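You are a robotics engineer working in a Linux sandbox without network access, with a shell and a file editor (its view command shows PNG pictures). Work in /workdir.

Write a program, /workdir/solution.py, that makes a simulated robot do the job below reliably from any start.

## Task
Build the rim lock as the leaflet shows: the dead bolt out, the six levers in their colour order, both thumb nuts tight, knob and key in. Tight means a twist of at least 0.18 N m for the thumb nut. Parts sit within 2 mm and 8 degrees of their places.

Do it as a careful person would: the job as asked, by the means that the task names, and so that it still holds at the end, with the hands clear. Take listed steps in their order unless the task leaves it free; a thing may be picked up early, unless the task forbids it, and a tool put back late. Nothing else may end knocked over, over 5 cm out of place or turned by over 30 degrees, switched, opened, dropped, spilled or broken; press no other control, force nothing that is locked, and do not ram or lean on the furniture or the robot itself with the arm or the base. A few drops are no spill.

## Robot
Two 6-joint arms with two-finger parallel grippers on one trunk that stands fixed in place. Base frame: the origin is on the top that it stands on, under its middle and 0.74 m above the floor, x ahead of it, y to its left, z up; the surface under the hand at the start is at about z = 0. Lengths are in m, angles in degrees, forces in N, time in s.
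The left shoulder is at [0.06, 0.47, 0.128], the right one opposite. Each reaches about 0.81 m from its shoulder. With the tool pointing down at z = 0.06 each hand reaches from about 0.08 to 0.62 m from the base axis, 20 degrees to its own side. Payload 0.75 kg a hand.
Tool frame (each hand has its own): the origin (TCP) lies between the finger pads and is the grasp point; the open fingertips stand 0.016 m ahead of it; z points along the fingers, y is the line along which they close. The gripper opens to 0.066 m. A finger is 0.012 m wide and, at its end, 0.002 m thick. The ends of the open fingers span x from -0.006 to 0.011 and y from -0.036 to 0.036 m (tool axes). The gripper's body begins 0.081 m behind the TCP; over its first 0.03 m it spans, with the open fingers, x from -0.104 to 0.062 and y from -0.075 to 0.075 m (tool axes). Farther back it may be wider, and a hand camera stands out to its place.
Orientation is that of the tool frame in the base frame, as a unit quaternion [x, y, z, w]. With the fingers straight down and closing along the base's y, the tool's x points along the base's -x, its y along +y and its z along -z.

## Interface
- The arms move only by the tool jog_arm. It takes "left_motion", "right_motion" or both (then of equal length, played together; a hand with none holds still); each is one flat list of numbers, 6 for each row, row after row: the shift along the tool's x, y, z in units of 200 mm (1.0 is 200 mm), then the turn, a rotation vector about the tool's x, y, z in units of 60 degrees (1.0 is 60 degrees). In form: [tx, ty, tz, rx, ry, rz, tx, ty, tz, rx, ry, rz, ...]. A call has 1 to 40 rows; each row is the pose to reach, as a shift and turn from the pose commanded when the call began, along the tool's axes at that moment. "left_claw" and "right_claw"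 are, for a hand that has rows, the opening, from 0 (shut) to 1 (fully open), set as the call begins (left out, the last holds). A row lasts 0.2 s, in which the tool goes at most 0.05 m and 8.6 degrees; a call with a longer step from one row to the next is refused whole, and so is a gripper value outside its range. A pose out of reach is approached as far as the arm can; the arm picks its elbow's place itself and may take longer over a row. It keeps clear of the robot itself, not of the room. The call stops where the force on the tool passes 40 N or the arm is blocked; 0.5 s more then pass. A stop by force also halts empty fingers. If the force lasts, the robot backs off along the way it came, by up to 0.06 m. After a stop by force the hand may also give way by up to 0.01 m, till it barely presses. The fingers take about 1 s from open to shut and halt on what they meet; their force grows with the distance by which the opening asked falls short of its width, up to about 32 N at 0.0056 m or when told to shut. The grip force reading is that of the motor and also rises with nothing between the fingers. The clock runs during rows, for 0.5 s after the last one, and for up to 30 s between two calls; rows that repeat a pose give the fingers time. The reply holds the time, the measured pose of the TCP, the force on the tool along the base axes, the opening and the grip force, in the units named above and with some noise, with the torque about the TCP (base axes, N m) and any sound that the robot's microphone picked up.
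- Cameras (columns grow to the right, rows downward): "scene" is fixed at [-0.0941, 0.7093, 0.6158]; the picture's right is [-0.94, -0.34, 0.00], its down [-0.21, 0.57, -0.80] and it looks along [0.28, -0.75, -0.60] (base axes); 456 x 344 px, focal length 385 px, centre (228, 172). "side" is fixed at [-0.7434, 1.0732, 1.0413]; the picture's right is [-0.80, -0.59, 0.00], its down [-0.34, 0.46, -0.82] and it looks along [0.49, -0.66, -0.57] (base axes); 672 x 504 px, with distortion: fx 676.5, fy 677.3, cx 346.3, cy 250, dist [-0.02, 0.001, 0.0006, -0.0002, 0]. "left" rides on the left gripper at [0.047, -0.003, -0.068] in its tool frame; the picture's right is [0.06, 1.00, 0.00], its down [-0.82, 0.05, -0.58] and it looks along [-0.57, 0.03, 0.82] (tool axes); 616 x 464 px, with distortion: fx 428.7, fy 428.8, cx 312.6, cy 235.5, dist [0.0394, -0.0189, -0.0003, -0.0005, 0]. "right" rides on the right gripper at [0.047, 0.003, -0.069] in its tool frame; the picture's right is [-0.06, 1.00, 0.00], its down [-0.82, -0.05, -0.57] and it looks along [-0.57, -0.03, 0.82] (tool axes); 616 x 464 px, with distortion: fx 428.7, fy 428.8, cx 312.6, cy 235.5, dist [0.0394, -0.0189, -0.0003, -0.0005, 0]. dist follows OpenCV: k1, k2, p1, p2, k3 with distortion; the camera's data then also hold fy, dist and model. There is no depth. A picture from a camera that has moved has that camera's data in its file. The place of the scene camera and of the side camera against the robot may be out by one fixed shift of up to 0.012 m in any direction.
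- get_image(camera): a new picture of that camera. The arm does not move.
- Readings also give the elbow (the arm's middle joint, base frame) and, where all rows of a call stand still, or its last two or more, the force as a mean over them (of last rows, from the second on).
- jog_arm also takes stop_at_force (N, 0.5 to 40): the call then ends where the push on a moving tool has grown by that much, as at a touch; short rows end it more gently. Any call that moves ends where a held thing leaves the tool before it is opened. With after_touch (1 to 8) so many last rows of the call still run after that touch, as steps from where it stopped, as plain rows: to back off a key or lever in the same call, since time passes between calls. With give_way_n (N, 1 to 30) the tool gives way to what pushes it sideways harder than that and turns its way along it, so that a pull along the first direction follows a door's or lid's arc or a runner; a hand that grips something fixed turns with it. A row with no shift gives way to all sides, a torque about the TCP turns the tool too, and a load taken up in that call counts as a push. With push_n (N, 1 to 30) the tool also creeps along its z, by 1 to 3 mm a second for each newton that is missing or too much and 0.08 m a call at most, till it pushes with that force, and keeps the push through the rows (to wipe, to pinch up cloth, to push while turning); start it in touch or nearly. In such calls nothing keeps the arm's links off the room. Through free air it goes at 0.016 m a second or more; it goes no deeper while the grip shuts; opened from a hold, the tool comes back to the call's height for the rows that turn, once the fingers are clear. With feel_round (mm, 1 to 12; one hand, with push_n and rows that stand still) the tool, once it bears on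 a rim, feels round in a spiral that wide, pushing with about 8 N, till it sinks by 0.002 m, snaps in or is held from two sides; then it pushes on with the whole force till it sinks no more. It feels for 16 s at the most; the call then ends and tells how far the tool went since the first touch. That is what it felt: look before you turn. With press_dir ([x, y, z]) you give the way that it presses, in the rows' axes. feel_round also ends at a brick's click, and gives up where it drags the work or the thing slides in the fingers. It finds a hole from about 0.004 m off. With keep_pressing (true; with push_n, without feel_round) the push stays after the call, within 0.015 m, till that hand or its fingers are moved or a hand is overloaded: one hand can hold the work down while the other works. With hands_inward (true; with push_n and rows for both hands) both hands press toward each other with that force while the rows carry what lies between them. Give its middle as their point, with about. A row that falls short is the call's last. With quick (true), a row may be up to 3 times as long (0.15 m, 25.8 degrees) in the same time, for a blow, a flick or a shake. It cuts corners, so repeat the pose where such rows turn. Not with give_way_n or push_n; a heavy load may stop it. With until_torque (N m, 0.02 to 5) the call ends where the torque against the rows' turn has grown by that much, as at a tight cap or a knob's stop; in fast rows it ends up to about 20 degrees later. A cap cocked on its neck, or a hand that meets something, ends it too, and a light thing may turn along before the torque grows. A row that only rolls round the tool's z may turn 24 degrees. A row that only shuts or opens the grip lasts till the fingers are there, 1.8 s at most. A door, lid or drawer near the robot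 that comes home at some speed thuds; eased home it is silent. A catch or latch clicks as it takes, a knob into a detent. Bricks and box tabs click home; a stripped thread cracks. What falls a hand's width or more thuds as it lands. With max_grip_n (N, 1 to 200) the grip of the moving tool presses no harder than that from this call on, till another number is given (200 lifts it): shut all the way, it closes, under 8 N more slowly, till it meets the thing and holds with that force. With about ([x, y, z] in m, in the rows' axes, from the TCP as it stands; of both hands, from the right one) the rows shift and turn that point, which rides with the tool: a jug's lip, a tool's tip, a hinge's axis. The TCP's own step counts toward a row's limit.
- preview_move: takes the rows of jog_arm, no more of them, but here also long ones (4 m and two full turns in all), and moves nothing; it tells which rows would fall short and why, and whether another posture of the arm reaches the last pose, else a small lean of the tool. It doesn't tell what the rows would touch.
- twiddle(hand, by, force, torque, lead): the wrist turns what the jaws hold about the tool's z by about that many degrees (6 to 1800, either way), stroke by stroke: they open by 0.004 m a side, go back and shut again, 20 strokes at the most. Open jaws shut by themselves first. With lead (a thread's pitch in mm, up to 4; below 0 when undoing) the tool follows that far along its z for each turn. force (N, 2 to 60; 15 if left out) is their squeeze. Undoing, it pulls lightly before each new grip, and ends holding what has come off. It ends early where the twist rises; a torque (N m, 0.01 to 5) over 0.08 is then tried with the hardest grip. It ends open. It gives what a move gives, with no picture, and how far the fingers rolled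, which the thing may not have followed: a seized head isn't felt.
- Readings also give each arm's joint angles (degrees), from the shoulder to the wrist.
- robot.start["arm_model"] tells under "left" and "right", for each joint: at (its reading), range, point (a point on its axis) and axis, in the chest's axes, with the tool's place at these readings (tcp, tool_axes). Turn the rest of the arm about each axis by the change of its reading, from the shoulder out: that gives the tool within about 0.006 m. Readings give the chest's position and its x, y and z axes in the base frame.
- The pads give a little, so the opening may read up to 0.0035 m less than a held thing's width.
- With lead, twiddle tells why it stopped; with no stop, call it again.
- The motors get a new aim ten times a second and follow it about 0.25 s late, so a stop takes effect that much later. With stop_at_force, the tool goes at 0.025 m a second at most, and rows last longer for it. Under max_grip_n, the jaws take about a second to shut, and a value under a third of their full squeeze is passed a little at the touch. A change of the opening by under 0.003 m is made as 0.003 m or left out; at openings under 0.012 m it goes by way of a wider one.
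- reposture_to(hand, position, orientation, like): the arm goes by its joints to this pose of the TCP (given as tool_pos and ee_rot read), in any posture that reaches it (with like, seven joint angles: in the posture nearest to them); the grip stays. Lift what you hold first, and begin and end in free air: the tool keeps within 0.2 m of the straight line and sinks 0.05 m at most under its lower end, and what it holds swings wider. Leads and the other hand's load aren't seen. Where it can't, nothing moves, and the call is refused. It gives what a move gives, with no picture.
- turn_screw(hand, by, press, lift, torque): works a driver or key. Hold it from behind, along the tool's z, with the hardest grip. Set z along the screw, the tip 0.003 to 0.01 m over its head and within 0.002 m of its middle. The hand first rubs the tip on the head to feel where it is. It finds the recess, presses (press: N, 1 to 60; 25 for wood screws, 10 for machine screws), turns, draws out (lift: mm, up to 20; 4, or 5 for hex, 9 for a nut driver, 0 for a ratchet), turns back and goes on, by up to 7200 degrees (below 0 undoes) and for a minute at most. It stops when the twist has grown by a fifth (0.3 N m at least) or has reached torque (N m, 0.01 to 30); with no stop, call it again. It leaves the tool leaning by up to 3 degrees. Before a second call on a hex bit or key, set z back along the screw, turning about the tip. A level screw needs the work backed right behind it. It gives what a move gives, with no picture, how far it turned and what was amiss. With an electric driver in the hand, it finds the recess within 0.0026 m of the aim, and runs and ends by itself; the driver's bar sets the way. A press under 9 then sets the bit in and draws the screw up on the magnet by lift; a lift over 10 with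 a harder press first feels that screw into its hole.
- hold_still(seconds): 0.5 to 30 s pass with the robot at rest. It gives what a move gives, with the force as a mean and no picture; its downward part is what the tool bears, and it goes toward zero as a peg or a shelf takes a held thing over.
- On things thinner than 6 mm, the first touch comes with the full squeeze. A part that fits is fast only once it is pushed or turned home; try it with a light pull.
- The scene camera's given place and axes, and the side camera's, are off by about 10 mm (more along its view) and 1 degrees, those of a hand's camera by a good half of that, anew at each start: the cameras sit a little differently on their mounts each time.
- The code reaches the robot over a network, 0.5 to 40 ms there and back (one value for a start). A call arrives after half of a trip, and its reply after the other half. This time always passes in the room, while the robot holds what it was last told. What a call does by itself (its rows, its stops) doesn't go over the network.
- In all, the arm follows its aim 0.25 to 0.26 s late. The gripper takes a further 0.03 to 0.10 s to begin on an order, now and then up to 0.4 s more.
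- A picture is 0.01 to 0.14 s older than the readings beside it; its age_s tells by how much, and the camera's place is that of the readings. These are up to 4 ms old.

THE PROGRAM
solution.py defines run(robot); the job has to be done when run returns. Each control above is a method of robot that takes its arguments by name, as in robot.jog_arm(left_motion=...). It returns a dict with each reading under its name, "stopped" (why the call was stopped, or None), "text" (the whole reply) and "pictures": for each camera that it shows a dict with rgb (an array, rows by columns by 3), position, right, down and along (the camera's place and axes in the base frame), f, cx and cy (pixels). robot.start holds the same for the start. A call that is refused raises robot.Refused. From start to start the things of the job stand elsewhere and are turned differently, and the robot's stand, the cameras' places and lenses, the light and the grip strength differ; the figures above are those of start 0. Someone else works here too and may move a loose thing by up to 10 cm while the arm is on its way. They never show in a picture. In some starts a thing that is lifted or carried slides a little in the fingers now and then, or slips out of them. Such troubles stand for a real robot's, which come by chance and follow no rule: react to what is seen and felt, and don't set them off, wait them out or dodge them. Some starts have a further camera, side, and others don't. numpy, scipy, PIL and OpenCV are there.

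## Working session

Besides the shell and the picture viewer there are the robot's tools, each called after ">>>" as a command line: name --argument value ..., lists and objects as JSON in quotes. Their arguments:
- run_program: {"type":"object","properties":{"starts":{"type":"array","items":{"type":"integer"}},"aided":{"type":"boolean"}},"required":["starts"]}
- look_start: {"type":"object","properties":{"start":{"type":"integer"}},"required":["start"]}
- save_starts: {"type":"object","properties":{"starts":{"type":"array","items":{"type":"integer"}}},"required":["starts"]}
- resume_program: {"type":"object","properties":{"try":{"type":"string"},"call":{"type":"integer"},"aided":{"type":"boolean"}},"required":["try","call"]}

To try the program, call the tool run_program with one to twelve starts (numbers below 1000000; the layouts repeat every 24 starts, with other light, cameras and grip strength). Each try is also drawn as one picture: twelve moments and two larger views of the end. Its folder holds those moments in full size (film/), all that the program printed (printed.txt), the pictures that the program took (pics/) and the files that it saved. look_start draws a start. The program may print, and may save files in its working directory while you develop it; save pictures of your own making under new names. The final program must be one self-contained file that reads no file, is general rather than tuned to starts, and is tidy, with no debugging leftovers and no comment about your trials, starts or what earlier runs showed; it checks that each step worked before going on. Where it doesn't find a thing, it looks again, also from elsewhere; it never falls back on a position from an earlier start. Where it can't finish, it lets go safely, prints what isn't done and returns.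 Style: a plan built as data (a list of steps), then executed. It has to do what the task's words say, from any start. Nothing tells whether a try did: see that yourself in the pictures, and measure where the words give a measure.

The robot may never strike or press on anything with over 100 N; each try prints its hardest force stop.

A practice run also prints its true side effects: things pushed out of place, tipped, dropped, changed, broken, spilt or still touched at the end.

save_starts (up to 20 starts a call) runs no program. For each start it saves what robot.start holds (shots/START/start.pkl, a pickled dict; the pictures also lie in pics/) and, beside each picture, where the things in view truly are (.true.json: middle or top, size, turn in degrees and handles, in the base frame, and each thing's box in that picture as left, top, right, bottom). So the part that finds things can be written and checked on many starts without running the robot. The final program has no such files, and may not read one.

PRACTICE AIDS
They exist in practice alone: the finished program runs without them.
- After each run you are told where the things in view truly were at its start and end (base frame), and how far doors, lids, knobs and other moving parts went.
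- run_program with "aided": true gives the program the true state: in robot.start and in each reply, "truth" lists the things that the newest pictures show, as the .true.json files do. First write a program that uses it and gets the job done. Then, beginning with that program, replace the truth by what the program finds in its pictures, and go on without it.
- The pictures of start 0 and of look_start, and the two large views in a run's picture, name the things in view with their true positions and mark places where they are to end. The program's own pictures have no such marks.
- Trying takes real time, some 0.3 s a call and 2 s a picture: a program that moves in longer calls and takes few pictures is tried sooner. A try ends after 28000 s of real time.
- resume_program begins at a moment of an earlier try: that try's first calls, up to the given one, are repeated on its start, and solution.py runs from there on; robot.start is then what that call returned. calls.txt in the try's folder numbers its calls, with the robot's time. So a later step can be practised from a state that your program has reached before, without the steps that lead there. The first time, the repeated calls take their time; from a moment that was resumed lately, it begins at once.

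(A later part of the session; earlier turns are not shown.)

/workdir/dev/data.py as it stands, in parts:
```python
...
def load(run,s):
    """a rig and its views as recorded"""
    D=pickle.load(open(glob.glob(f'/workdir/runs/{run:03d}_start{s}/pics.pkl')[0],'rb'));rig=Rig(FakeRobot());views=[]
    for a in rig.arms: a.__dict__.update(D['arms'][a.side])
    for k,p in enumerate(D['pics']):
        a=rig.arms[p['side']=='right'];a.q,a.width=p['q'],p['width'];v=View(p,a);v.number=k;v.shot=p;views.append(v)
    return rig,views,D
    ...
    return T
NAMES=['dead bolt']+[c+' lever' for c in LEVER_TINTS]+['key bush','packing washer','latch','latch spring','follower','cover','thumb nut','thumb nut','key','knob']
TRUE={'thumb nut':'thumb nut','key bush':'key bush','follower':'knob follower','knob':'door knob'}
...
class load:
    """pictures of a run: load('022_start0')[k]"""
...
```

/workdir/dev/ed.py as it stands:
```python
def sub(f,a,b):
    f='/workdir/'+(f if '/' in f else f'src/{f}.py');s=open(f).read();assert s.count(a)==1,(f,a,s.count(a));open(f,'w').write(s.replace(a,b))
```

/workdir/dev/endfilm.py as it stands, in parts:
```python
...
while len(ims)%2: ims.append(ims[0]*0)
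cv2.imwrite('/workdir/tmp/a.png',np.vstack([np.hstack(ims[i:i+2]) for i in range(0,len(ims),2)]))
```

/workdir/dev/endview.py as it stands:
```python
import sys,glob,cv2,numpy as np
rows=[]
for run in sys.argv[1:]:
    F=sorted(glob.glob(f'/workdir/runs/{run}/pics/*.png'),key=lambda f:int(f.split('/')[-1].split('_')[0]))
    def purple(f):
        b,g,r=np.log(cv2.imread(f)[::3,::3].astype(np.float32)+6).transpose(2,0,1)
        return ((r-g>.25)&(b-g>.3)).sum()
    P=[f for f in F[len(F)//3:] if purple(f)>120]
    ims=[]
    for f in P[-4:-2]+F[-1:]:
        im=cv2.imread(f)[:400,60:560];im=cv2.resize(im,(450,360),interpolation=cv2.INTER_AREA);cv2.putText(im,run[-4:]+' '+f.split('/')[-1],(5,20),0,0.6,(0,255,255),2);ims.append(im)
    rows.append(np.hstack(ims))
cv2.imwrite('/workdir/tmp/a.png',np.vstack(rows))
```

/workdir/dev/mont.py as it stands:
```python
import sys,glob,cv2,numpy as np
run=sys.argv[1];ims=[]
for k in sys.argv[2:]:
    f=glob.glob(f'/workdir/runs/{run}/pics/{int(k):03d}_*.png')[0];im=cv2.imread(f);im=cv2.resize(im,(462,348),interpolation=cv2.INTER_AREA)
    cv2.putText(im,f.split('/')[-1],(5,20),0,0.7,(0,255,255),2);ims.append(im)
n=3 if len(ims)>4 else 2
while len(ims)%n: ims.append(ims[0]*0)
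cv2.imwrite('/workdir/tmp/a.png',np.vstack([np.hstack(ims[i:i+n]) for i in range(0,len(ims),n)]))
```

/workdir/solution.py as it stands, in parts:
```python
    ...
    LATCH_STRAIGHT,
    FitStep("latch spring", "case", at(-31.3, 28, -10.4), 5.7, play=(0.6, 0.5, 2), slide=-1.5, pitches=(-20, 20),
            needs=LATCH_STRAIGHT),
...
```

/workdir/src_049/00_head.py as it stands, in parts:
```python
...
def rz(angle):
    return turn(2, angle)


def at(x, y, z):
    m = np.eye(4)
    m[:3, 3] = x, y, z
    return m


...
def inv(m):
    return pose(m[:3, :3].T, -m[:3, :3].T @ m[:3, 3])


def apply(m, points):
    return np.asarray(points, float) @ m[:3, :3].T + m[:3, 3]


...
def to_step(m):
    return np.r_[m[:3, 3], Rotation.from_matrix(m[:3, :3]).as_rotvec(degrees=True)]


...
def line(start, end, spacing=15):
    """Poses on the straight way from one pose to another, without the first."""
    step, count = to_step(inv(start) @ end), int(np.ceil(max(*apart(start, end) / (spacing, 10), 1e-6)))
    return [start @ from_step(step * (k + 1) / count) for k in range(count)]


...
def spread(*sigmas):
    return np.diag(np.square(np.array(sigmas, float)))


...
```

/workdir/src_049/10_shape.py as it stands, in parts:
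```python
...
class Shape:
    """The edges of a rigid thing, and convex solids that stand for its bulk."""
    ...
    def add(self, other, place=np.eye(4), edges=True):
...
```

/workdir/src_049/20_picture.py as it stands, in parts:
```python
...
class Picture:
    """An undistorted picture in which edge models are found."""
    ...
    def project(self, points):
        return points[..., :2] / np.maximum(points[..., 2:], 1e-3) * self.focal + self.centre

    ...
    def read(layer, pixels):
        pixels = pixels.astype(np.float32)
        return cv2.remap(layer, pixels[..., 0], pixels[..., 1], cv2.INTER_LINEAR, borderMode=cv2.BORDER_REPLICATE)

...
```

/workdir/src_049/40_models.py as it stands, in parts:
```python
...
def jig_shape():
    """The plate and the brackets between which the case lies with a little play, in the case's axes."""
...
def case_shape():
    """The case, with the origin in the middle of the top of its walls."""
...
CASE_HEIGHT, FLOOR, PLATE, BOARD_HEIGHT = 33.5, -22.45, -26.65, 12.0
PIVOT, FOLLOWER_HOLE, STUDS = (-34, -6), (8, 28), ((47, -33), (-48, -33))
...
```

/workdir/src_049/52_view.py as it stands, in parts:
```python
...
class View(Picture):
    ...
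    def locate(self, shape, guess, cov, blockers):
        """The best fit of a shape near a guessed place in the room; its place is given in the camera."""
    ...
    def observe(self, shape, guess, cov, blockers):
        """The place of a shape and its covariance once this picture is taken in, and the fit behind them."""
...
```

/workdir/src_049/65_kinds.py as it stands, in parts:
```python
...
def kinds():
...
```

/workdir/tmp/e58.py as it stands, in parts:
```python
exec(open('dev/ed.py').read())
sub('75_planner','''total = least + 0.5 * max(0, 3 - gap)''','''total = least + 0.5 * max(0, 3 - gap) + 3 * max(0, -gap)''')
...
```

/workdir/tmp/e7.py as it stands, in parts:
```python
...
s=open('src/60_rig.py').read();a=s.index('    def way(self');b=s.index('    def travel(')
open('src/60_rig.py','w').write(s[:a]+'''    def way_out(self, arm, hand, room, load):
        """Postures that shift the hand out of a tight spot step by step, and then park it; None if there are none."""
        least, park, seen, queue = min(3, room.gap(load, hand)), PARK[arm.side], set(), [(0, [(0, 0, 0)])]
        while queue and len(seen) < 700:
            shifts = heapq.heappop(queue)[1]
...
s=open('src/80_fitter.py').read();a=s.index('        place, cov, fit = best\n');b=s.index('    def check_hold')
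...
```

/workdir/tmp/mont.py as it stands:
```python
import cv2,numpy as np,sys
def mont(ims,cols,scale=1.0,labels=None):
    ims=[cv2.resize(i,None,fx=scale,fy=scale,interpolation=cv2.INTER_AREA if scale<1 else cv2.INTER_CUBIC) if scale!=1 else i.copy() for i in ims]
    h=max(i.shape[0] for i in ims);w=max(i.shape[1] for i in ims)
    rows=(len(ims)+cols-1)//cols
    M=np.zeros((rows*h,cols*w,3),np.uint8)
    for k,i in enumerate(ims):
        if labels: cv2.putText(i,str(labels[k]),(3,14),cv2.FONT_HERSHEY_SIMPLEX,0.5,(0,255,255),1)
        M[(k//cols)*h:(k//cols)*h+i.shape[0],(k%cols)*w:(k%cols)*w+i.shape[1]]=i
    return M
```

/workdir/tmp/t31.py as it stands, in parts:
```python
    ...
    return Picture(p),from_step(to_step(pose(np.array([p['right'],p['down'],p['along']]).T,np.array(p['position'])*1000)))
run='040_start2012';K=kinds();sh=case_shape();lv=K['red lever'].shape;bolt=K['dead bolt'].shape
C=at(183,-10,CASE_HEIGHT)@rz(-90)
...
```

```bash
cd /workdir && cat dev/replay.py; cat src/52_view.py; sed -n 1,138p src/20_picture.py
```

```text
# replay.py : offline state of a clean run.  R=Replay('043_start2015'); R.fitted(12); R.view(446)
exec(open('/workdir/dev/data.py').read())
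exec(open('/workdir/dev/x_run.py').read().split('def state')[1].join(['def state','']).split('def _picture')[0],globals());CALLS=[0]
class Replay:
    def __init__(s,run):
        s.run=run;s.dir=next(d for d in (f'/workdir/keep/{run}/pics',f'/workdir/runs/{run}/pics',f'/workdir/keep/{run}') if glob.glob(d+'/*_left.png'))
        rob=FakeRobot();rob.start=pickle.load(open(f'/workdir/shots/{run.split("start")[1]}/start.pkl','rb'))
        s.rig=rig=Rig(rob);s.bench=Bench(rig,PART_NAMES);s.builder=Builder(rig,s.bench)
        s.mount={a.side:inv(tool_pose(a.side,a.q))@Picture(rob.start['pictures'][a.side]).given for a in rig.arms}
        s.files={int(os.path.basename(f).split('_')[0]):f for f in glob.glob(s.dir+'/*.png')};s.files.pop(0)
        cache=f'/workdir/tmp/replay_{run}.pkl'
        if os.path.exists(cache): restore(rig,s.bench,pickle.load(open(cache,'rb')));return
        todo=sorted(s.files)
        def look(point,distance,arms=None,azimuths=None,pitches=None,unlike=()):
            v=s.view(todo[0]);H=v.arm.hand;want=rz(azimuths[0])@ry(pitches[0])@rx(180)
            if v.arm in arms and apart(H,want)[1]<12: todo.pop(0);return v
        rig.look=look
        for a in rig.arms: a.take_aim=lambda:None
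        s.bench.survey();print('survey used up to',todo[0])
        del rig.look
        for a in rig.arms: del a.take_aim
        pickle.dump(state(rig,s.bench),open(cache,'wb'))
    def view(s,k,width=66.):
        f=s.files[k];p=json.load(open(f[:-3]+'json'));p['rgb']=cv2.imread(f)[:,:,::-1].copy()
        a=s.rig.arms['right' in f];cam=pose(Rotation.from_matrix(np.c_[p['right'],p['down'],p['along']]).as_matrix(),np.array(p['position'])*1000)
        a.q,a.width=joint_angles(a.side,cam@inv(s.mount[a.side])),width;v=View(p,a);v.number=k;return v
    def fitted(s,n):
        for step in PLAN[:n+1]:
            if isinstance(step,FitStep):
                part=[p for p in s.bench.named(step.name) if p.seat is None][0];part.step,part.base,part.sure=step,s.bench.named(step.on)[0],False
                if step is PLAN[n]: return part
                part.seat=part.base.seat@step.seat;part.place=s.bench.case.place@part.seat
# ---------------------------------------------------------------- views

class View(Picture):
    """A picture from a hand's camera, with the posture in which it was taken."""

    def __init__(self, shot, arm):
        super().__init__(shot)
        self.arm, self.q, self.fix, self.width = arm, arm.q, arm.fix, round(arm.width, 1)

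    @property
    def camera(self):
        return self.fix @ self.arm.chain(self.q)[-1] @ self.arm.camera

    def blockers(self, things, margin=-0.1):
        """The fingers and the things, as far as they are in this picture."""
        found, back = [(fingers_bulk(self.width), inv(self.arm.camera), 1.5)], inv(self.camera)
        for thing in things:
            pixels = self.project(apply(back @ thing.place, thing.shape.hull))
            if np.all(pixels.max(axis=0) > 0) and np.all(pixels.min(axis=0) < self.size):
                found.append((thing.shape, back @ thing.place, margin))
        return found

    def ground(self, pixels, height=0.0):
        """Where the rays through the pixels meet a level plane."""
        camera = self.camera
        rays = self.rays(pixels) @ camera[:3, :3].T
        return camera[:3, 3] + rays * ((height - camera[2, 3]) / np.minimum(rays[..., 2:], -0.05))

    def locate(self, shape, guess, cov, blockers):
        """The best fit of a shape near a guessed place in the room; its place is given in the camera."""
        prior = inv(self.camera) @ guess
        doubt = np.sqrt(cov.diagonal()[:3].max()) * self.focal[0] / max(np.linalg.norm(prior[:3, 3]), 60)
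        starts = [prior]
        if doubt > 2:
            starts += [place for _, place in self.slide(shape, prior, 2 * int(min(1.5 * doubt, 30)), blockers, 3)]
        fits = [self.fit(shape, start, cov, blockers, 6 if doubt < 12 else 12, prior) for start in starts]

        def merit(fit):
            away = to_step(inv(prior) @ fit.place)
            return fit.score - 0.002 * away @ np.linalg.solve(cov, away)
        return max(fits, key=merit)

    def observe(self, shape, guess, cov, blockers):
        """The place of a shape and its covariance once this picture is taken in, and the fit behind them."""
        fit = self.locate(shape, guess, cov, blockers)
        eye = inv(fit.place)[:3, 3] - shape.hull.mean(axis=0)
        # a slight error in a shape's size makes a large one in its distance
        ray = np.r_[eye, 0, 0, 0] * shape.vague / np.linalg.norm(np.ptp(shape.hull, axis=0))
        damping = np.linalg.inv(np.eye(6) + fit.info @ np.outer(ray, ray))
        pull = fit.pull + fit.info @ to_step(inv(guess) @ self.camera @ fit.place)
        cov = np.linalg.inv(np.linalg.inv(cov) + damping @ fit.info)
        return guess @ from_step(cov @ damping @ pull), cov, fit

    def shows(self, shape, place, blockers):
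        """How much of the near side of a shape at this place is in sight."""
        place = inv(self.camera) @ place
        if np.linalg.norm(place[:3, 3]) > SIGHT:
            return 0.0
        index, along = shape.seen_from(inv(place)[:3, 3], most=120)
        return self.clear(apply(place, shape.points(index, along)), blockers).sum() / max(len(index), 1)

    def discount(self, things):
        """Lowers the trust in the edges of these things, so that nothing else is made out of them."""
        for thing in things:
            shape, blockers = thing.shape, self.blockers(other for other in things if other is not thing)
            if len(shape.edges) and self.shows(shape, thing.place, blockers):
                place = inv(self.camera) @ thing.place
                index, along = self.visible(shape, place, blockers)
                fit = self.locate(shape, thing.place, spread(1.2, 1.2, 1.2, .4, .4, .6), blockers)
                half = 0.5 / np.bincount(shape.samples[0])[index]
                ends = np.stack([shape.points(index, along - half), shape.points(index, along + half)], axis=1)
                ends = self.project(apply(fit.place if fit.score > 0.3 else place, ends))
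                cv2.polylines(self.trust, list(ends.round().astype(np.int32)), False, 0.3, 4)

    def tint(self, points):
        """Redness, blueness and brightness, as logarithms, of what shows within the outline of points in the room."""
        outline = cv2.convexHull(self.project(apply(inv(self.camera), points)).clip(-1e4, 1e4).astype(np.int32))
        mask = cv2.fillConvexPoly(np.zeros(self.rgb.shape[:2], np.uint8), outline, 1) > 0
        r, g, b = np.log(self.rgb[mask] + 6).T if mask.any() else np.zeros((3, 1))
        return np.median([r - g, b - g, g], axis=1)

    def ribs(self, points):
        """How much of a line of points in the room is crossed by edges."""
        pixels = self.project(apply(inv(self.camera), points))
        return self.across(pixels[None], unit(pixels[-1:] - pixels[:1]))[1].mean()

    def spots(self, things, supports):
        """Where unexplained edges run in several directions, on the table or the supports, as (strength, pixel)."""
        pixels = np.stack(np.meshgrid(*(np.arange(1.5, n, 4) for n in self.size)), axis=-1)
        seen = apply(inv(self.camera), self.ground(pixels, 3.0)).reshape(-1, 3)
        free = self.clear(seen, self.blockers([t for t in things if t not in supports], 2.5))
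        free = (free & (np.linalg.norm(seen, axis=1) < SIGHT)).reshape(pixels.shape[:2]).astype(np.uint8)
        free = cv2.resize(cv2.erode(free, None), self.size, interpolation=cv2.INTER_NEAREST)
        for thing in supports:
            place = inv(self.camera) @ thing.place
            edges = thing.shape.edges[np.unique(self.visible(thing.shape, place, self.blockers(supports))[0])]
            for ends in apply(place, edges[:, :2]):
                if ends[:, 2].min() > 20:
                    cv2.line(free, *self.project(ends).astype(int).tolist(), 0, 6)
        xx, xy, yy = (np.sum(self.slopes[i] * self.slopes[j], axis=2) for i, j in ((0, 0), (0, 1), (1, 1)))
        tensor = np.dstack([xx, xy, yy]) * (free / (xx + yy + (6 * self.faint) ** 2))[..., None]
        found = []
        for sigma in (7, 18):
            xx, xy, yy = cv2.split(cv2.GaussianBlur(tensor, (0, 0), sigma))
            lesser = sigma * (xx + yy - np.hypot(xx - yy, 2 * xy))
            peaks = np.argwhere((lesser > 0.7) & (lesser >= cv2.dilate(lesser, np.ones((3 * sigma,) * 2))))
            found += [(lesser[y, x], np.array([x, y], float)) for y, x in peaks]
        found.sort(key=lambda spot: -spot[0])
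        return [spot for k, spot in enumerate(found) if all(np.linalg.norm(spot[1] - other) > 18 for _, other in found[:k])]

    def share(self, shape, fit):
        """How much of the shape's near side this picture shows."""
        return fit.count / max(len(shape.seen_from(inv(fit.place)[:3, 3])[0]), 1)

    def hunt(self, shape, places, reach, cell, cov, things, tries=4):
        """The best fit of a shape that lies like one of the places, anywhere within reach of them."""
        centre = np.mean([apply(place, shape.hull).mean(axis=0) for place in places], axis=0)
        size = np.linalg.norm(np.ptp(shape.hull, axis=0)) / 2
        chart, blockers = Chart([self], centre, reach + 1.2 * size, cell, things), self.blockers(things)
        matches = chart.sweep(shape, places, reach, keep=1)[:tries]
        pixels = 3 * cell * self.focal[0] / np.linalg.norm(centre - chart.eye)
        fits = [self.fit(shape, inv(self.camera) @ place, cov, blockers, max(6, 2 * pixels)) for _, place in matches]
        return max(fits, key=lambda fit: fit.score * fit.distinct * min(1, self.share(shape, fit) / 0.6))


# ---------------------------------------------------------------- pictures

class Fit:
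    """A pose in the camera, what the picture alone says about it, and how well the edges matched."""

    def __init__(self, place, info=np.zeros((6, 6)), pull=np.zeros(6), score=0.0, count=0):
        self.place, self.info, self.pull, self.score, self.count = place, info, pull, score, count
        self.evidence = count * (score - 0.25)

    @property
    def distinct(self):
        """From 1 down to 0, where the matched edges all run one way: any straight line would do for those."""
        _, lesser, greater = np.linalg.eigvalsh(self.info[:3, :3])
        return min(1, 12 * lesser / max(greater, 1e-9))


class Picture:
    """An undistorted picture in which edge models are found."""

    def __init__(self, shot):
        self.focal = np.array([shot["f"], shot.get("fy", shot["f"])])
        self.centre = np.array([shot["cx"], shot["cy"]])
        self.size = shot["rgb"].shape[1::-1]
        lens = np.array([[self.focal[0], 0, self.centre[0]], [0, self.focal[1], self.centre[1]], [0, 0, 1]])
        maps = cv2.initUndistortRectifyMap(lens, np.array(shot.get("dist", np.zeros(5)), float), None, lens,
                                           self.size, cv2.CV_32FC1)
        raw = cv2.remap(shot["rgb"].astype(np.float32), *maps, cv2.INTER_CUBIC, borderMode=cv2.BORDER_REPLICATE)
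        self.rgb = cv2.GaussianBlur(np.clip(raw, 0, 255), (0, 0), 0.8)
        self.slopes = [cv2.Scharr(self.rgb, cv2.CV_32F, *d) / 32 for d in ((1, 0), (0, 1))]
        level = cv2.GaussianBlur(self.rgb.mean(axis=2), (0, 0), 2)
        self.grain = float(np.percentile(np.linalg.norm(self.slopes[0], axis=2), 35))
        self.faint = (0.5 + 1.6 * self.grain + 0.02 * level).astype(np.float32)
        self.trust = np.ones_like(self.faint)  # low on edges that are known to belong to something else
        axes = np.c_[shot["right"], shot["down"], shot["along"]]
        self.given = pose(Rotation.from_matrix(axes).as_matrix(), np.array(shot["position"]) * 1000)

    def project(self, points):
        return points[..., :2] / np.maximum(points[..., 2:], 1e-3) * self.focal + self.centre

    def rays(self, pixels):
        flat = (np.asarray(pixels, float) - self.centre) / self.focal
        return np.concatenate([flat, np.ones_like(flat[..., :1])], axis=-1)

    def inside(self, pixels, border=4):
        return np.all((pixels > border) & (pixels < np.array(self.size) - 1 - border), axis=-1)

    @staticmethod
    def read(layer, pixels):
        pixels = pixels.astype(np.float32)
        return cv2.remap(layer, pixels[..., 0], pixels[..., 1], cv2.INTER_LINEAR, borderMode=cv2.BORDER_REPLICATE)

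    def clear(self, seen, blockers):
        """Which points, given in the camera, are in the picture and behind no blocker: (shape, place, margin)."""
        keep = (seen[:, 2] > 20) & self.inside(self.project(seen))
        for other, where, margin in blockers:
            k = np.flatnonzero(keep)
            keep[k] = ~other.hides(inv(where)[:3, 3], apply(inv(where), seen[k]), margin)
        return keep

    def visible(self, shape, place, blockers=()):
        index, along = shape.seen_from(inv(place)[:3, 3])
        keep = self.clear(apply(place, shape.points(index, along)), blockers)
        return index[keep], along[keep]

    def outline(self, shape, place, index, along):
        """Pixels of edge samples, and the edges' normals there."""
        points = shape.points(index, along)
        pixels = self.project(apply(place, points))
        ahead = self.project(apply(place, points + 0.1 * unit(shape.edges[index, 1] - shape.edges[index, 0])))
        return points, pixels, unit(ahead - pixels)[:, ::-1] * [1, -1]

    def across(self, pixels, normals):
        """Slope across edges with these normals, and how sure it is (0 to 1) that one runs there."""
        gx, gy = (self.read(s, pixels) for s in self.slopes)
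        nx, ny = normals[:, None, :1], normals[:, None, 1:]
        slope = np.linalg.norm(gx * nx + gy * ny, axis=-1)
        clean = np.maximum(slope - 1.2 * np.linalg.norm(gy * nx - gx * ny, axis=-1), 0) ** 2
        return slope, self.read(self.trust, pixels) * clean / (clean + self.read(self.faint, pixels) ** 2)

    def edges_near(self, pixels, normals, reach):
        """For each sample the offsets of the edges found along its normal, and their weights."""
        offsets = np.arange(-int(reach) - 1, int(reach) + 2, dtype=float)
        slope, sure = self.across(pixels[:, None] + offsets[None, :, None] * normals[:, None], normals)
        a, b, c = slope[:, :-2], slope[:, 1:-1], slope[:, 2:]
        peak = (b > a) & (b >= c)
        fine = np.where(peak, 0.5 * (a - c) / np.minimum(a - 2 * b + c, -1e-6), 0)
        return offsets[1:-1] + fine, peak * sure[:, 1:-1]

    def rates(self, place, points, normals):
        """How many pixels each sample moves along its normal for a step of the shape in its own axes."""
        seen = apply(place, points)
        scaled = normals * self.focal / seen[:, 2:]
        g = np.c_[scaled, -np.sum(scaled * seen[:, :2], axis=1) / seen[:, 2]] @ place[:3, :3]
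        return np.c_[g, np.radians(np.cross(points, g))]

    def fit(self, shape, start, cov, blockers=(), reach=6.0, prior=None):
        """Pulls the shape onto the edges within reach pixels, held to the prior pose by cov."""
        stiff, prior = np.linalg.inv(cov), start if prior is None else prior
        place, index = start, None
        for width in [w for w in (16, 9, 5, 2.5) if w < reach] + [1.4, 0.8]:
            if index is None or width > 2:
                index, along = self.visible(shape, place, blockers)
            if len(index) < 8:
                return Fit(start)
            points, pixels, normals = self.outline(shape, place, index, along)
            offsets, sure = self.edges_near(pixels, normals, 2.5 * width + 1)
            rates, rows = self.rates(place, points, normals), np.arange(len(index))
            # the samples of one edge err together, and so count for less than their number
            share = 1 / (0.25 + 0.03 * np.bincount(index)[index]) / max(1.0, (width / 2) ** 2)
            away, step = to_step(inv(prior) @ place), np.zeros(6)
            for _ in range(5):
                miss = offsets - (rates @ step)[:, None]
                weights = sure / (1 + (miss / width) ** 2) ** 2
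                best = weights.argmax(axis=1)
                w = weights[rows, best] * share
                info = rates.T @ (rates * w[:, None])
                step = np.linalg.solve(info + stiff, rates.T @ (w * offsets[rows, best]) - stiff @ away)
            place = place @ from_step(step)
        miss = offsets[rows, best] - rates @ step
        score = np.average(sure[rows, best] * np.exp(-0.5 * (miss / 0.9) ** 2), weights=self.read(self.trust, pixels[None])[0])
        return Fit(place, info, rates.T @ (w * miss), float(score), len(index))

    def slide(self, shape, place, reach, blockers=(), keep=1):
        """The best places of the shape when it is shifted across the view by up to reach pixels."""
        index, along = self.visible(shape, place, blockers)
        if len(index) < 8:
            return []
        pick = np.linspace(0, len(index) - 1, min(len(index), 260)).astype(int)
        points, pixels, normals = self.outline(shape, place, index[pick], along[pick])
        steps = np.arange(-reach, reach + 1, 2.0)
        shifts = np.stack(np.meshgrid(steps, steps), axis=-1).reshape(-1, 2)
        score = np.array([self.across(pixels[:, None] + row, normals)[1].mean(axis=0) for row in np.split(shifts, len(steps))])
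        peaks = np.flatnonzero(score >= cv2.dilate(score, np.ones((5, 5), np.uint8)))
        depth = apply(place, points)[:, 2].mean()
        return [(score.flat[k], at(*(shifts[k] / self.focal * depth), 0) @ place)
                for k in peaks[np.argsort(-score.flat[peaks])[:keep]]]
```

```bash
cd /workdir && cat > tmp/t60.py <<'E'
exec(open('/workdir/dev/data.py').read())
# rectified strips along the spring, from the picture's own camera data and a case fit
def note(*w): pass
CS=case_shape();JS=jig_shape().add(case_shape());K=kinds();SP=K['latch spring'].shape
class PV(View):
    def __init__(s,f):
        p=json.load(open(f[:-3]+'json'));p['rgb']=cv2.imread(f)[:,:,::-1].copy();Picture.__init__(s,p)
    camera=property(lambda s:s.given)
def strip(run,k,rot=False):
    f=glob.glob(f'/workdir/runs/{run}/pics/{k:03d}_*.png')[0];v=PV(f)
    C=at(117,10,CASE_HEIGHT)@rz(90) if rot else at(183,-10,CASE_HEIGHT)@rz(-90)
    full=Shape().add(CS).add(K['latch'].shape,at(30.1,27.8,FLOOR))
    fits=[v.locate(full,at(dx,dy,dz)@C,spread(4,4,4,2,2,2),[]) for dx in(-8,0,8) for dy in (-8,0,8) for dz in (-6,6)]
    fit=max(fits,key=lambda f:f.evidence+f.count*.25)
    for _ in range(2): fit=v.fit(CS,fit.place,spread(2,2,3,1.5,1.5,1),[(K['latch'].shape,fit.place@at(30.1,27.8,FLOOR),0),(K['red lever'].shape,fit.place@at(*PIVOT,FLOOR+15),0)],4)
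    xs=np.arange(-54,-6,1/13);ys=np.arange(37,19,-1/13)
    P=np.stack([*np.meshgrid(xs,ys),np.full((len(ys),len(xs)),-10.4)],-1)
    px=v.project(apply(fit.place,P.reshape(-1,3))).reshape(len(ys),len(xs),2)
    im=v.read(v.rgb,px);im=((im/np.percentile(im,97)).clip(0,1)**.7*255).astype(np.uint8)[:,:,::-1].copy()
    for x in (-46.3,-16.3): cv2.line(im,(int((x+54)*13),30),(int((x+54)*13),220),(0,0,255),1)
    seat=v.camera@fit.place@at(-31.3,28,-10.4)
    pl,_,ft=v.observe(SP,seat,spread(1.2,1,.7,2,2,2),[(CS,fit.place,-.1),(K['latch'].shape,fit.place@at(30.1,27.8,FLOOR),-.1)])
    cv2.putText(im,f'{run[-4:]} {k} case {fit.score:.2f} spring {ft.score:.2f} x {to_step(inv(seat)@pl)[0]:.1f} eye {inv(fit.place)[:3,3].round()}',(3,16),0,.5,(0,255,255),1)
    return im
ims=[]
for a in sys.argv[1:]:
    run,ks=a.split(':')
    ims+=[strip(run,int(k),run[-4:] in('2032','2038')) for k in ks.split(',')]
while len(ims)%2: ims.append(ims[0]*0)
cv2.imwrite('/workdir/tmp/a.png',np.vstack([np.hstack(ims[i:i+2]) for i in range(0,len(ims),2)]))
E
time python3 tmp/t60.py 051_start2039:429,431,433,449,464,466,468 051_start2034:466,483 049_start2002:412,414,431
```

```text
real	0m36.661s
user	0m37.908s
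sys	0m0.104s
```

View /workdir/tmp/a.png

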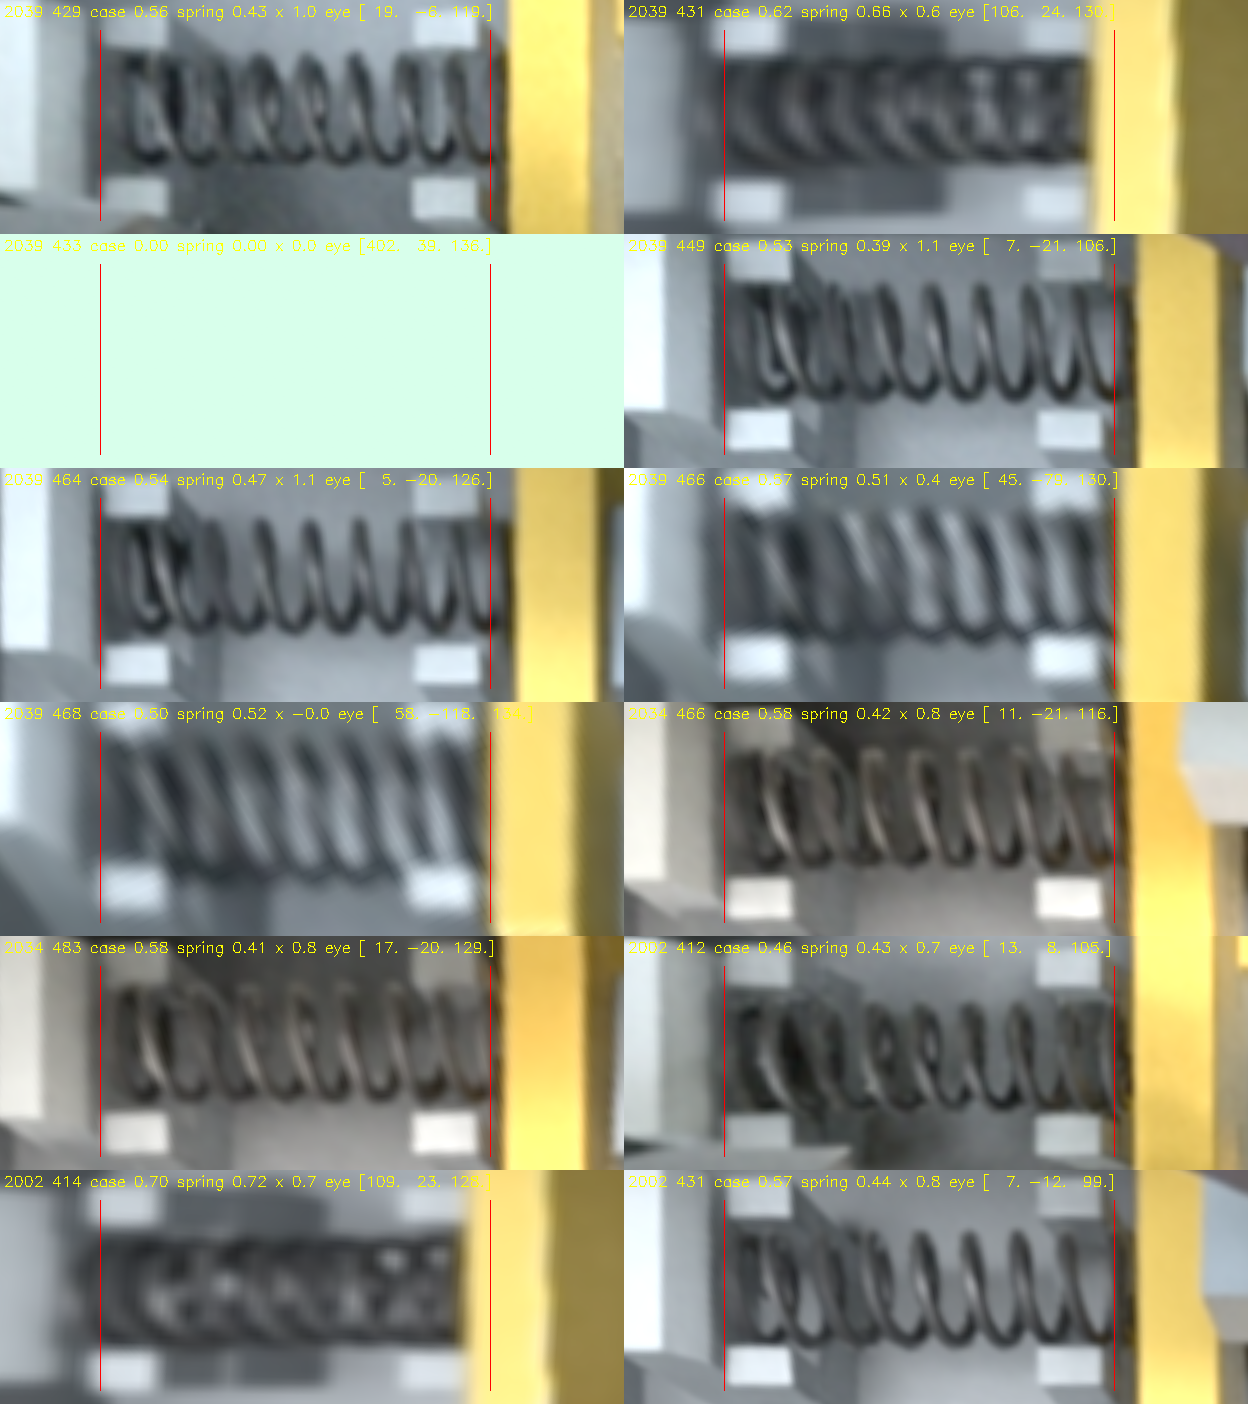

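```bash
cd /workdir && time python3 tmp/t60.py 049_start2006:469,482 050_start2007:421 050_start2013:503,517 050_start2017:406 050_start2038:450 051_start2021:397 051_start2039:464,413; grep -n "def settle" -A22 src/50_arm.py; grep -n "def nudge" -A24 src/50_arm.py; grep -h -A12 "latch spring 0" runs/04[15]_start*/log.txt | grep -c .; for r in runs/04[15]_start* runs/039_start*; do [ -f $r/log.txt ] && awk '/latch spring/{s=1} /follower/{s=0} s&&/(slid|seated|in hand)/' $r/log.txt | tail -3; echo; done | cut -c1-170
```

```text
213:    def settle(self, goal, tip, allowed, goes=8, **options):
214-        """Nudges until the frame on the hand is as near the goal as allowed; tells whether it is."""
215-        for _ in range(goes):
216-            if np.all(np.abs(self.miss(goal, tip)) <= allowed):
217-                return True
218-            self.nudge(goal, tip, allowed, **options)
219-        return bool(np.all(np.abs(self.miss(goal, tip)) <= allowed))
220-
221-
207:    def nudge(self, goal, tip, allowed, press=0, **options):
208-        """Goes to a goal close by, and so far below it by the shoulder alone, which keeps a blocked hand from creeping."""
209-        q, frames = self.posture_near(goal, tip, allowed), self.chain(self.q)
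210-        q[1] -= press / joint_rates(frames, at(*(frames[-1] @ tip)[:3, 3]))[2, 1]
211-        self.follow([q], pace=0.15, **options)
212-
213-    def settle(self, goal, tip, allowed, goes=8, **options):
214-        """Nudges until the frame on the hand is as near the goal as allowed; tells whether it is."""
215-        for _ in range(goes):
216-            if np.all(np.abs(self.miss(goal, tip)) <= allowed):
217-                return True
218-            self.nudge(goal, tip, allowed, **options)
219-        return bool(np.all(np.abs(self.miss(goal, tip)) <= allowed))
220-
221-
295
[419 p71] seated [ 0.54  1.22 -0.12  0.21 -0.21 -1.35] 0.43
[434 p73] seated [ 0.48  1.16 -0.41  0.08  0.44 -1.34] 0.72
[447 p75] seated [ 0.5   0.92 -0.05  0.24 -0.22 -1.14] 0.47

[401 p63] seated [ 0.9  -0.27 -0.13 -0.    0.73  1.14] 0.81
[422 p65] seated [-0.23  1.2   0.11  0.19 -0.04 -1.08] 0.68
[435 p67] seated [-0.23  0.49 -0.37  0.33 -0.33 -0.52] 0.35

[453 p76] seated [ 0.17  1.03 -0.07  0.04 -0.24 -1.17] 0.41
[467 p78] seated [ 0.81  1.07  0.63 -1.33  0.01 -1.08] 0.68
[485 p80] seated [ 0.14  1.   -0.08  0.08 -0.22 -1.17] 0.41

[365 p64] seated [ 0.62  0.04 -0.12 -0.11 -1.49 -2.05] 0.88
[383 p66] seated [ 0.78  1.1  -0.18 -0.11 -0.22 -1.25] 0.1
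[397 p68] seated [ 0.78  0.89  0.07  0.36 -0.07 -0.68] 0.75


[941 p155] seated [-0.55  0.4  -1.13  1.21  0.88  1.13] 0.01


[760 p128] slid [ 1.01 -0.18 -0.77  0.84 -0.95 -0.31]
[764 p129] seated [ 0.61 -0.5  -0.12  0.01 -0.08  1.02] 1.0
[766 p130] seated [ 0.56 -0.3  -0.76  0.31  0.73  0.76] 0.71









real	0m30.964s
user	0m32.038s
sys	0m0.080s
```

View /workdir/tmp/a.png

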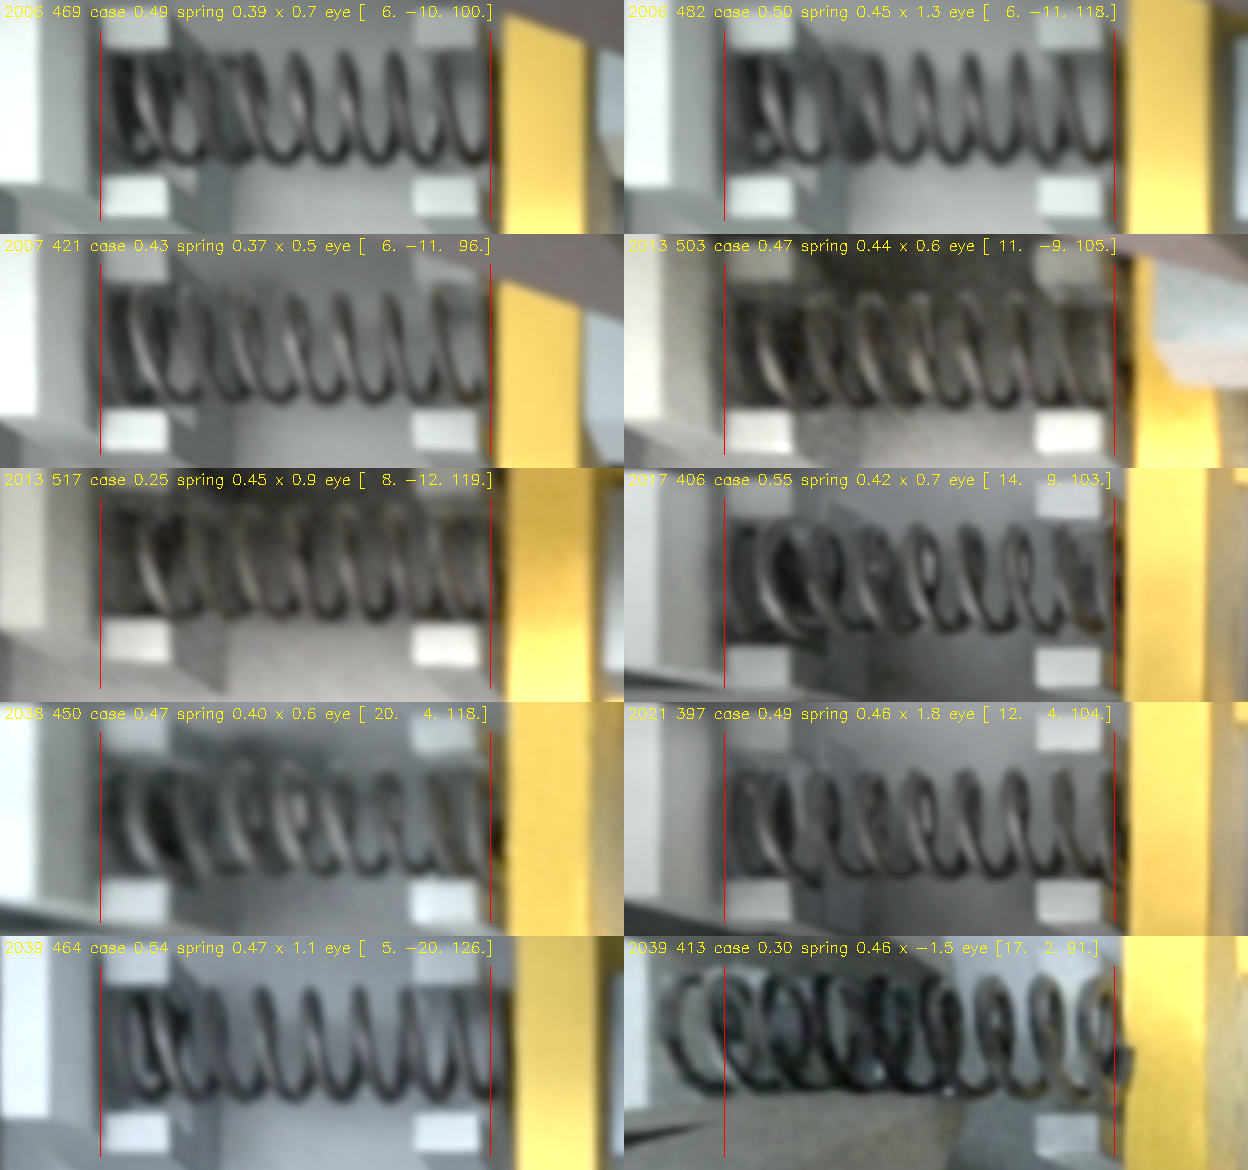

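```bash
cd /workdir && python3 - <<'E'
exec(open('dev/ed.py').read())
sub('90_plan','slide=-1.5','slide=-2.6')
E
python3 final.py && diff solution.py keep/solution_049.py; cp solution.py keep/solution_052.py
```

```text
unused ['_', 'run']
2617 lines; longest 130 over 130: [] over 120: 58
2585c2585
<     FitStep("latch spring", "case", at(-31.3, 28, -10.4), 5.7, play=(0.6, 0.5, 2), slide=-2.6, pitches=(-20, 20),
---
>     FitStep("latch spring", "case", at(-31.3, 28, -10.4), 5.7, play=(0.6, 0.5, 2), slide=-1.5, pitches=(-20, 20),
```

>>> run_program --starts '[2063,2019]' --aided false

```text
start 2063: the program ran to its end; ended at 1374 s after 826 calls; force stops 0; side effects: none; picture: runs/053_start2063/film.png
truly, at the start (base frame, m): dead bolt middle [0.03, -0.208, 0.031], turned -91.0 degrees; red-marked lever middle [0.084, 0.194, 0.021], turned -103.0 degrees; white-marked lever middle [0.05, 0.303, 0.021], turned -103.0 degrees; blue-marked lever middle [0.14, 0.181, 0.021], turned -103.0 degrees; black-marked lever middle [0.106, 0.29, 0.021], turned -103.0 degrees; green-marked lever middle [0.027, 0.207, 0.021], turned -103.0 degrees; purple-marked lever middle [0.163, 0.276, 0.021], turned -103.0 degrees; packing washer middle [0.146, -0.307, 0.022], turned -91.0 degrees; key bush middle [0.324, -0.168, 0.007], turned 90.0 degrees; latch bolt middle [0.086, -0.21, 0.029], turned -91.0 degrees; knob follower middle [0.238, -0.387, 0.012], turned -13.0 degrees; latch spring middle [0.029, -0.314, 0.016], turned 179.0 degrees; rim lock cover middle [0.295, 0.213, 0.03], turned -83.0 degrees; door knob middle [0.341, 0.056, 0.034], turned 146.0 degrees; pipe key middle [0.147, -0.24, 0.042], turned -91.0 degrees; thumb nut middle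 [0.235, -0.166, 0.007], turned 89.0 degrees
truly, at the end (base frame, m): dead bolt middle [0.177, -0.026, 0.022], turned -90.0 degrees; red-marked lever middle [0.18, 0.004, 0.015], turned -88.0 degrees; white-marked lever middle [0.179, 0.004, 0.018], turned -91.0 degrees; blue-marked lever middle [0.178, 0.004, 0.02], turned -91.0 degrees; black-marked lever middle [0.178, 0.004, 0.022], turned -91.0 degrees; green-marked lever middle [0.179, 0.004, 0.025], turned -90.0 degrees; purple-marked lever middle [0.18, 0.004, 0.027], turned -89.0 degrees; packing washer middle [0.177, 0.024, 0.03], turned -65.0 degrees; latch bolt middle [0.211, -0.041, 0.02], turned -91.0 degrees; knob follower middle [0.211, -0.014, 0.021], turned -90.0 degrees; latch spring middle [0.211, 0.02, 0.023], turned 0.0 degrees; rim lock cover middle [0.183, -0.01, 0.041], turned -90.0 degrees; door knob middle [0.211, -0.018, 0.048], turned -180.0 degrees; pipe key middle [0.153, -0.008, 0.05], turned -90.0 degrees; thumb nut middle [0.15, 0.038, 0.042], turned 138.0 degrees; thumb nut middle [0.15, -0.057, 0.042], turned 103.0 degrees
The lock is built.

start 2019: the program ran to its end; ended at 1170 s after 722 calls; force stops 0; side effects: none; picture: runs/053_start2019/film.png
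truly, at the start (base frame, m): dead bolt middle [0.042, -0.192, 0.031], turned -93.0 degrees; red-marked lever middle [0.1, 0.169, 0.021], turned -80.0 degrees; white-marked lever middle [0.025, 0.255, 0.021], turned -80.0 degrees; blue-marked lever middle [0.157, 0.179, 0.021], turned -80.0 degrees; black-marked lever middle [0.082, 0.265, 0.021], turned -80.0 degrees; green-marked lever middle [0.043, 0.158, 0.021], turned -80.0 degrees; purple-marked lever middle [0.139, 0.276, 0.021], turned -80.0 degrees; packing washer middle [0.155, -0.295, 0.022], turned -93.0 degrees; latch bolt middle [0.098, -0.195, 0.029], turned -93.0 degrees; knob follower middle [0.279, -0.054, 0.012], turned -72.0 degrees; latch spring middle [0.037, -0.298, 0.016], turned 177.0 degrees; rim lock cover middle [0.288, 0.233, 0.03], turned -83.0 degrees; door knob middle [0.266, -0.375, 0.019], turned 152.0 degrees; pipe key middle [0.158, -0.228, 0.042], turned -93.0 degrees; thumb nut middle [0.347, -0.251, 0.007], turned 77.0 degrees; thumb nut middle [0.303, -0.107, 0.007], turned -109.0 degrees
truly, at the end (base frame, m): dead bolt middle [0.177, -0.027, 0.022], turned -90.0 degrees; red-marked lever middle [0.18, 0.004, 0.015], turned -88.0 degrees; white-marked lever middle [0.18, 0.004, 0.018], turned -88.0 degrees; blue-marked lever middle [0.18, 0.004, 0.02], turned -88.0 degrees; black-marked lever middle [0.179, 0.004, 0.022], turned -92.0 degrees; purple-marked lever middle [0.179, 0.004, 0.027], turned -90.0 degrees; packing washer middle [0.177, 0.023, 0.03], turned -80.0 degrees; key bush middle [0.153, -0.008, 0.016], turned 87.0 degrees; latch bolt middle [0.211, -0.041, 0.02], turned -90.0 degrees; knob follower middle [0.211, -0.015, 0.021], turned -89.0 degrees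; latch spring middle [0.211, 0.02, 0.024], turned 1.0 degrees; rim lock cover middle [0.183, -0.01, 0.041], turned -90.0 degrees; door knob middle [0.211, -0.018, 0.048], turned 91.0 degrees; pipe key middle [0.153, -0.008, 0.05], turned -90.0 degrees; thumb nut middle [0.15, 0.038, 0.042], turned 140.0 degrees; thumb nut middle [0.15, -0.057, 0.042], turned -105.0 degrees
thumb nut: the thumb nut is not where it was
The lock is built.
```

```bash
cd /workdir && python3 dev/endview.py 053_start2063 053_start2019; ls -l --time-style=full-iso runs/053_*/printed.txt runs/053_*/film.png
```

```text
-rw-r--r-- 1 agent agent 1269276 1970-01-01 00:00:00.000000000 +0000 runs/053_start2019/film.png
-rw-r--r-- 1 agent agent      64 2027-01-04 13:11:57.700160164 +0000 runs/053_start2019/printed.txt
-rw-r--r-- 1 agent agent 1303922 1970-01-01 00:00:00.000000000 +0000 runs/053_start2063/film.png
-rw-r--r-- 1 agent agent      19 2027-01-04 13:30:48.152207845 +0000 runs/053_start2063/printed.txt
```

View /workdir/tmp/a.png

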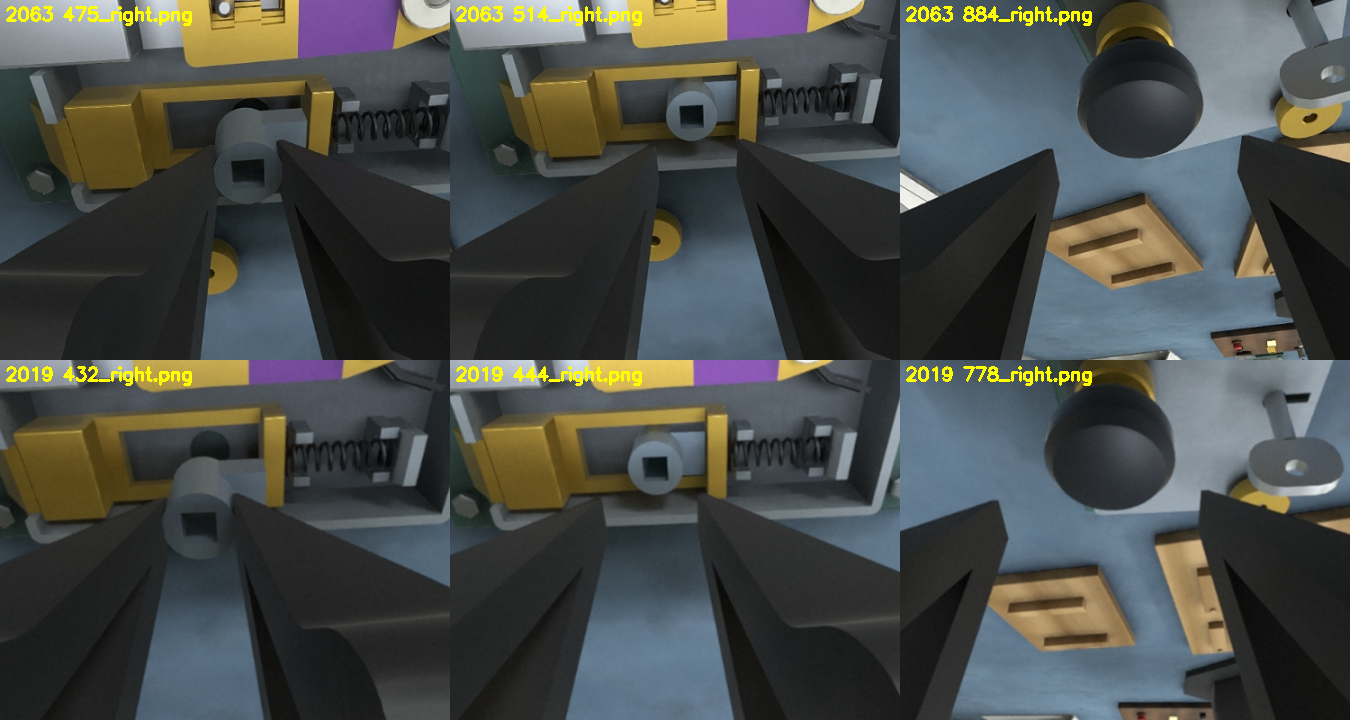

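```bash
cd /workdir && python3 tmp/t60.py 053_start2063:514 053_start2019:444 049_start2006:482 051_start2039:464 && cp tmp/a.png tmp/b.png; K=$(ls runs/053_start2063/pics | grep png | awk -F_ '$1>=425 && $1<=520{print $1+0}' | tail -9 | tr '\n' ' '); python3 dev/mont.py 053_start2063 $K; cmp solution.py runs/053_start2063/solution.py && echo "final file is the one that ran"; head -20 solution.py; grep -nE "open\(|pickle|truth|INJECT|imwrite" solution.py
```

```text
final file is the one that ran
"""Builds the rim lock as its leaflet shows.  Lengths are in mm and angles in degrees."""
import collections
import contextlib
import functools
import heapq
import itertools

import cv2
import numpy as np
from scipy.spatial import ConvexHull
from scipy.spatial.transform import Rotation


# ---------------------------------------------------------------- poses

def turn(axis, angle):
    c, s = np.cos(np.radians(angle)), np.sin(np.radians(angle))
    i, j = (axis + 1) % 3, (axis + 2) % 3
    m = np.eye(4)
    m[i, i], m[i, j], m[j, i], m[j, j] = c, -s, s, c
```

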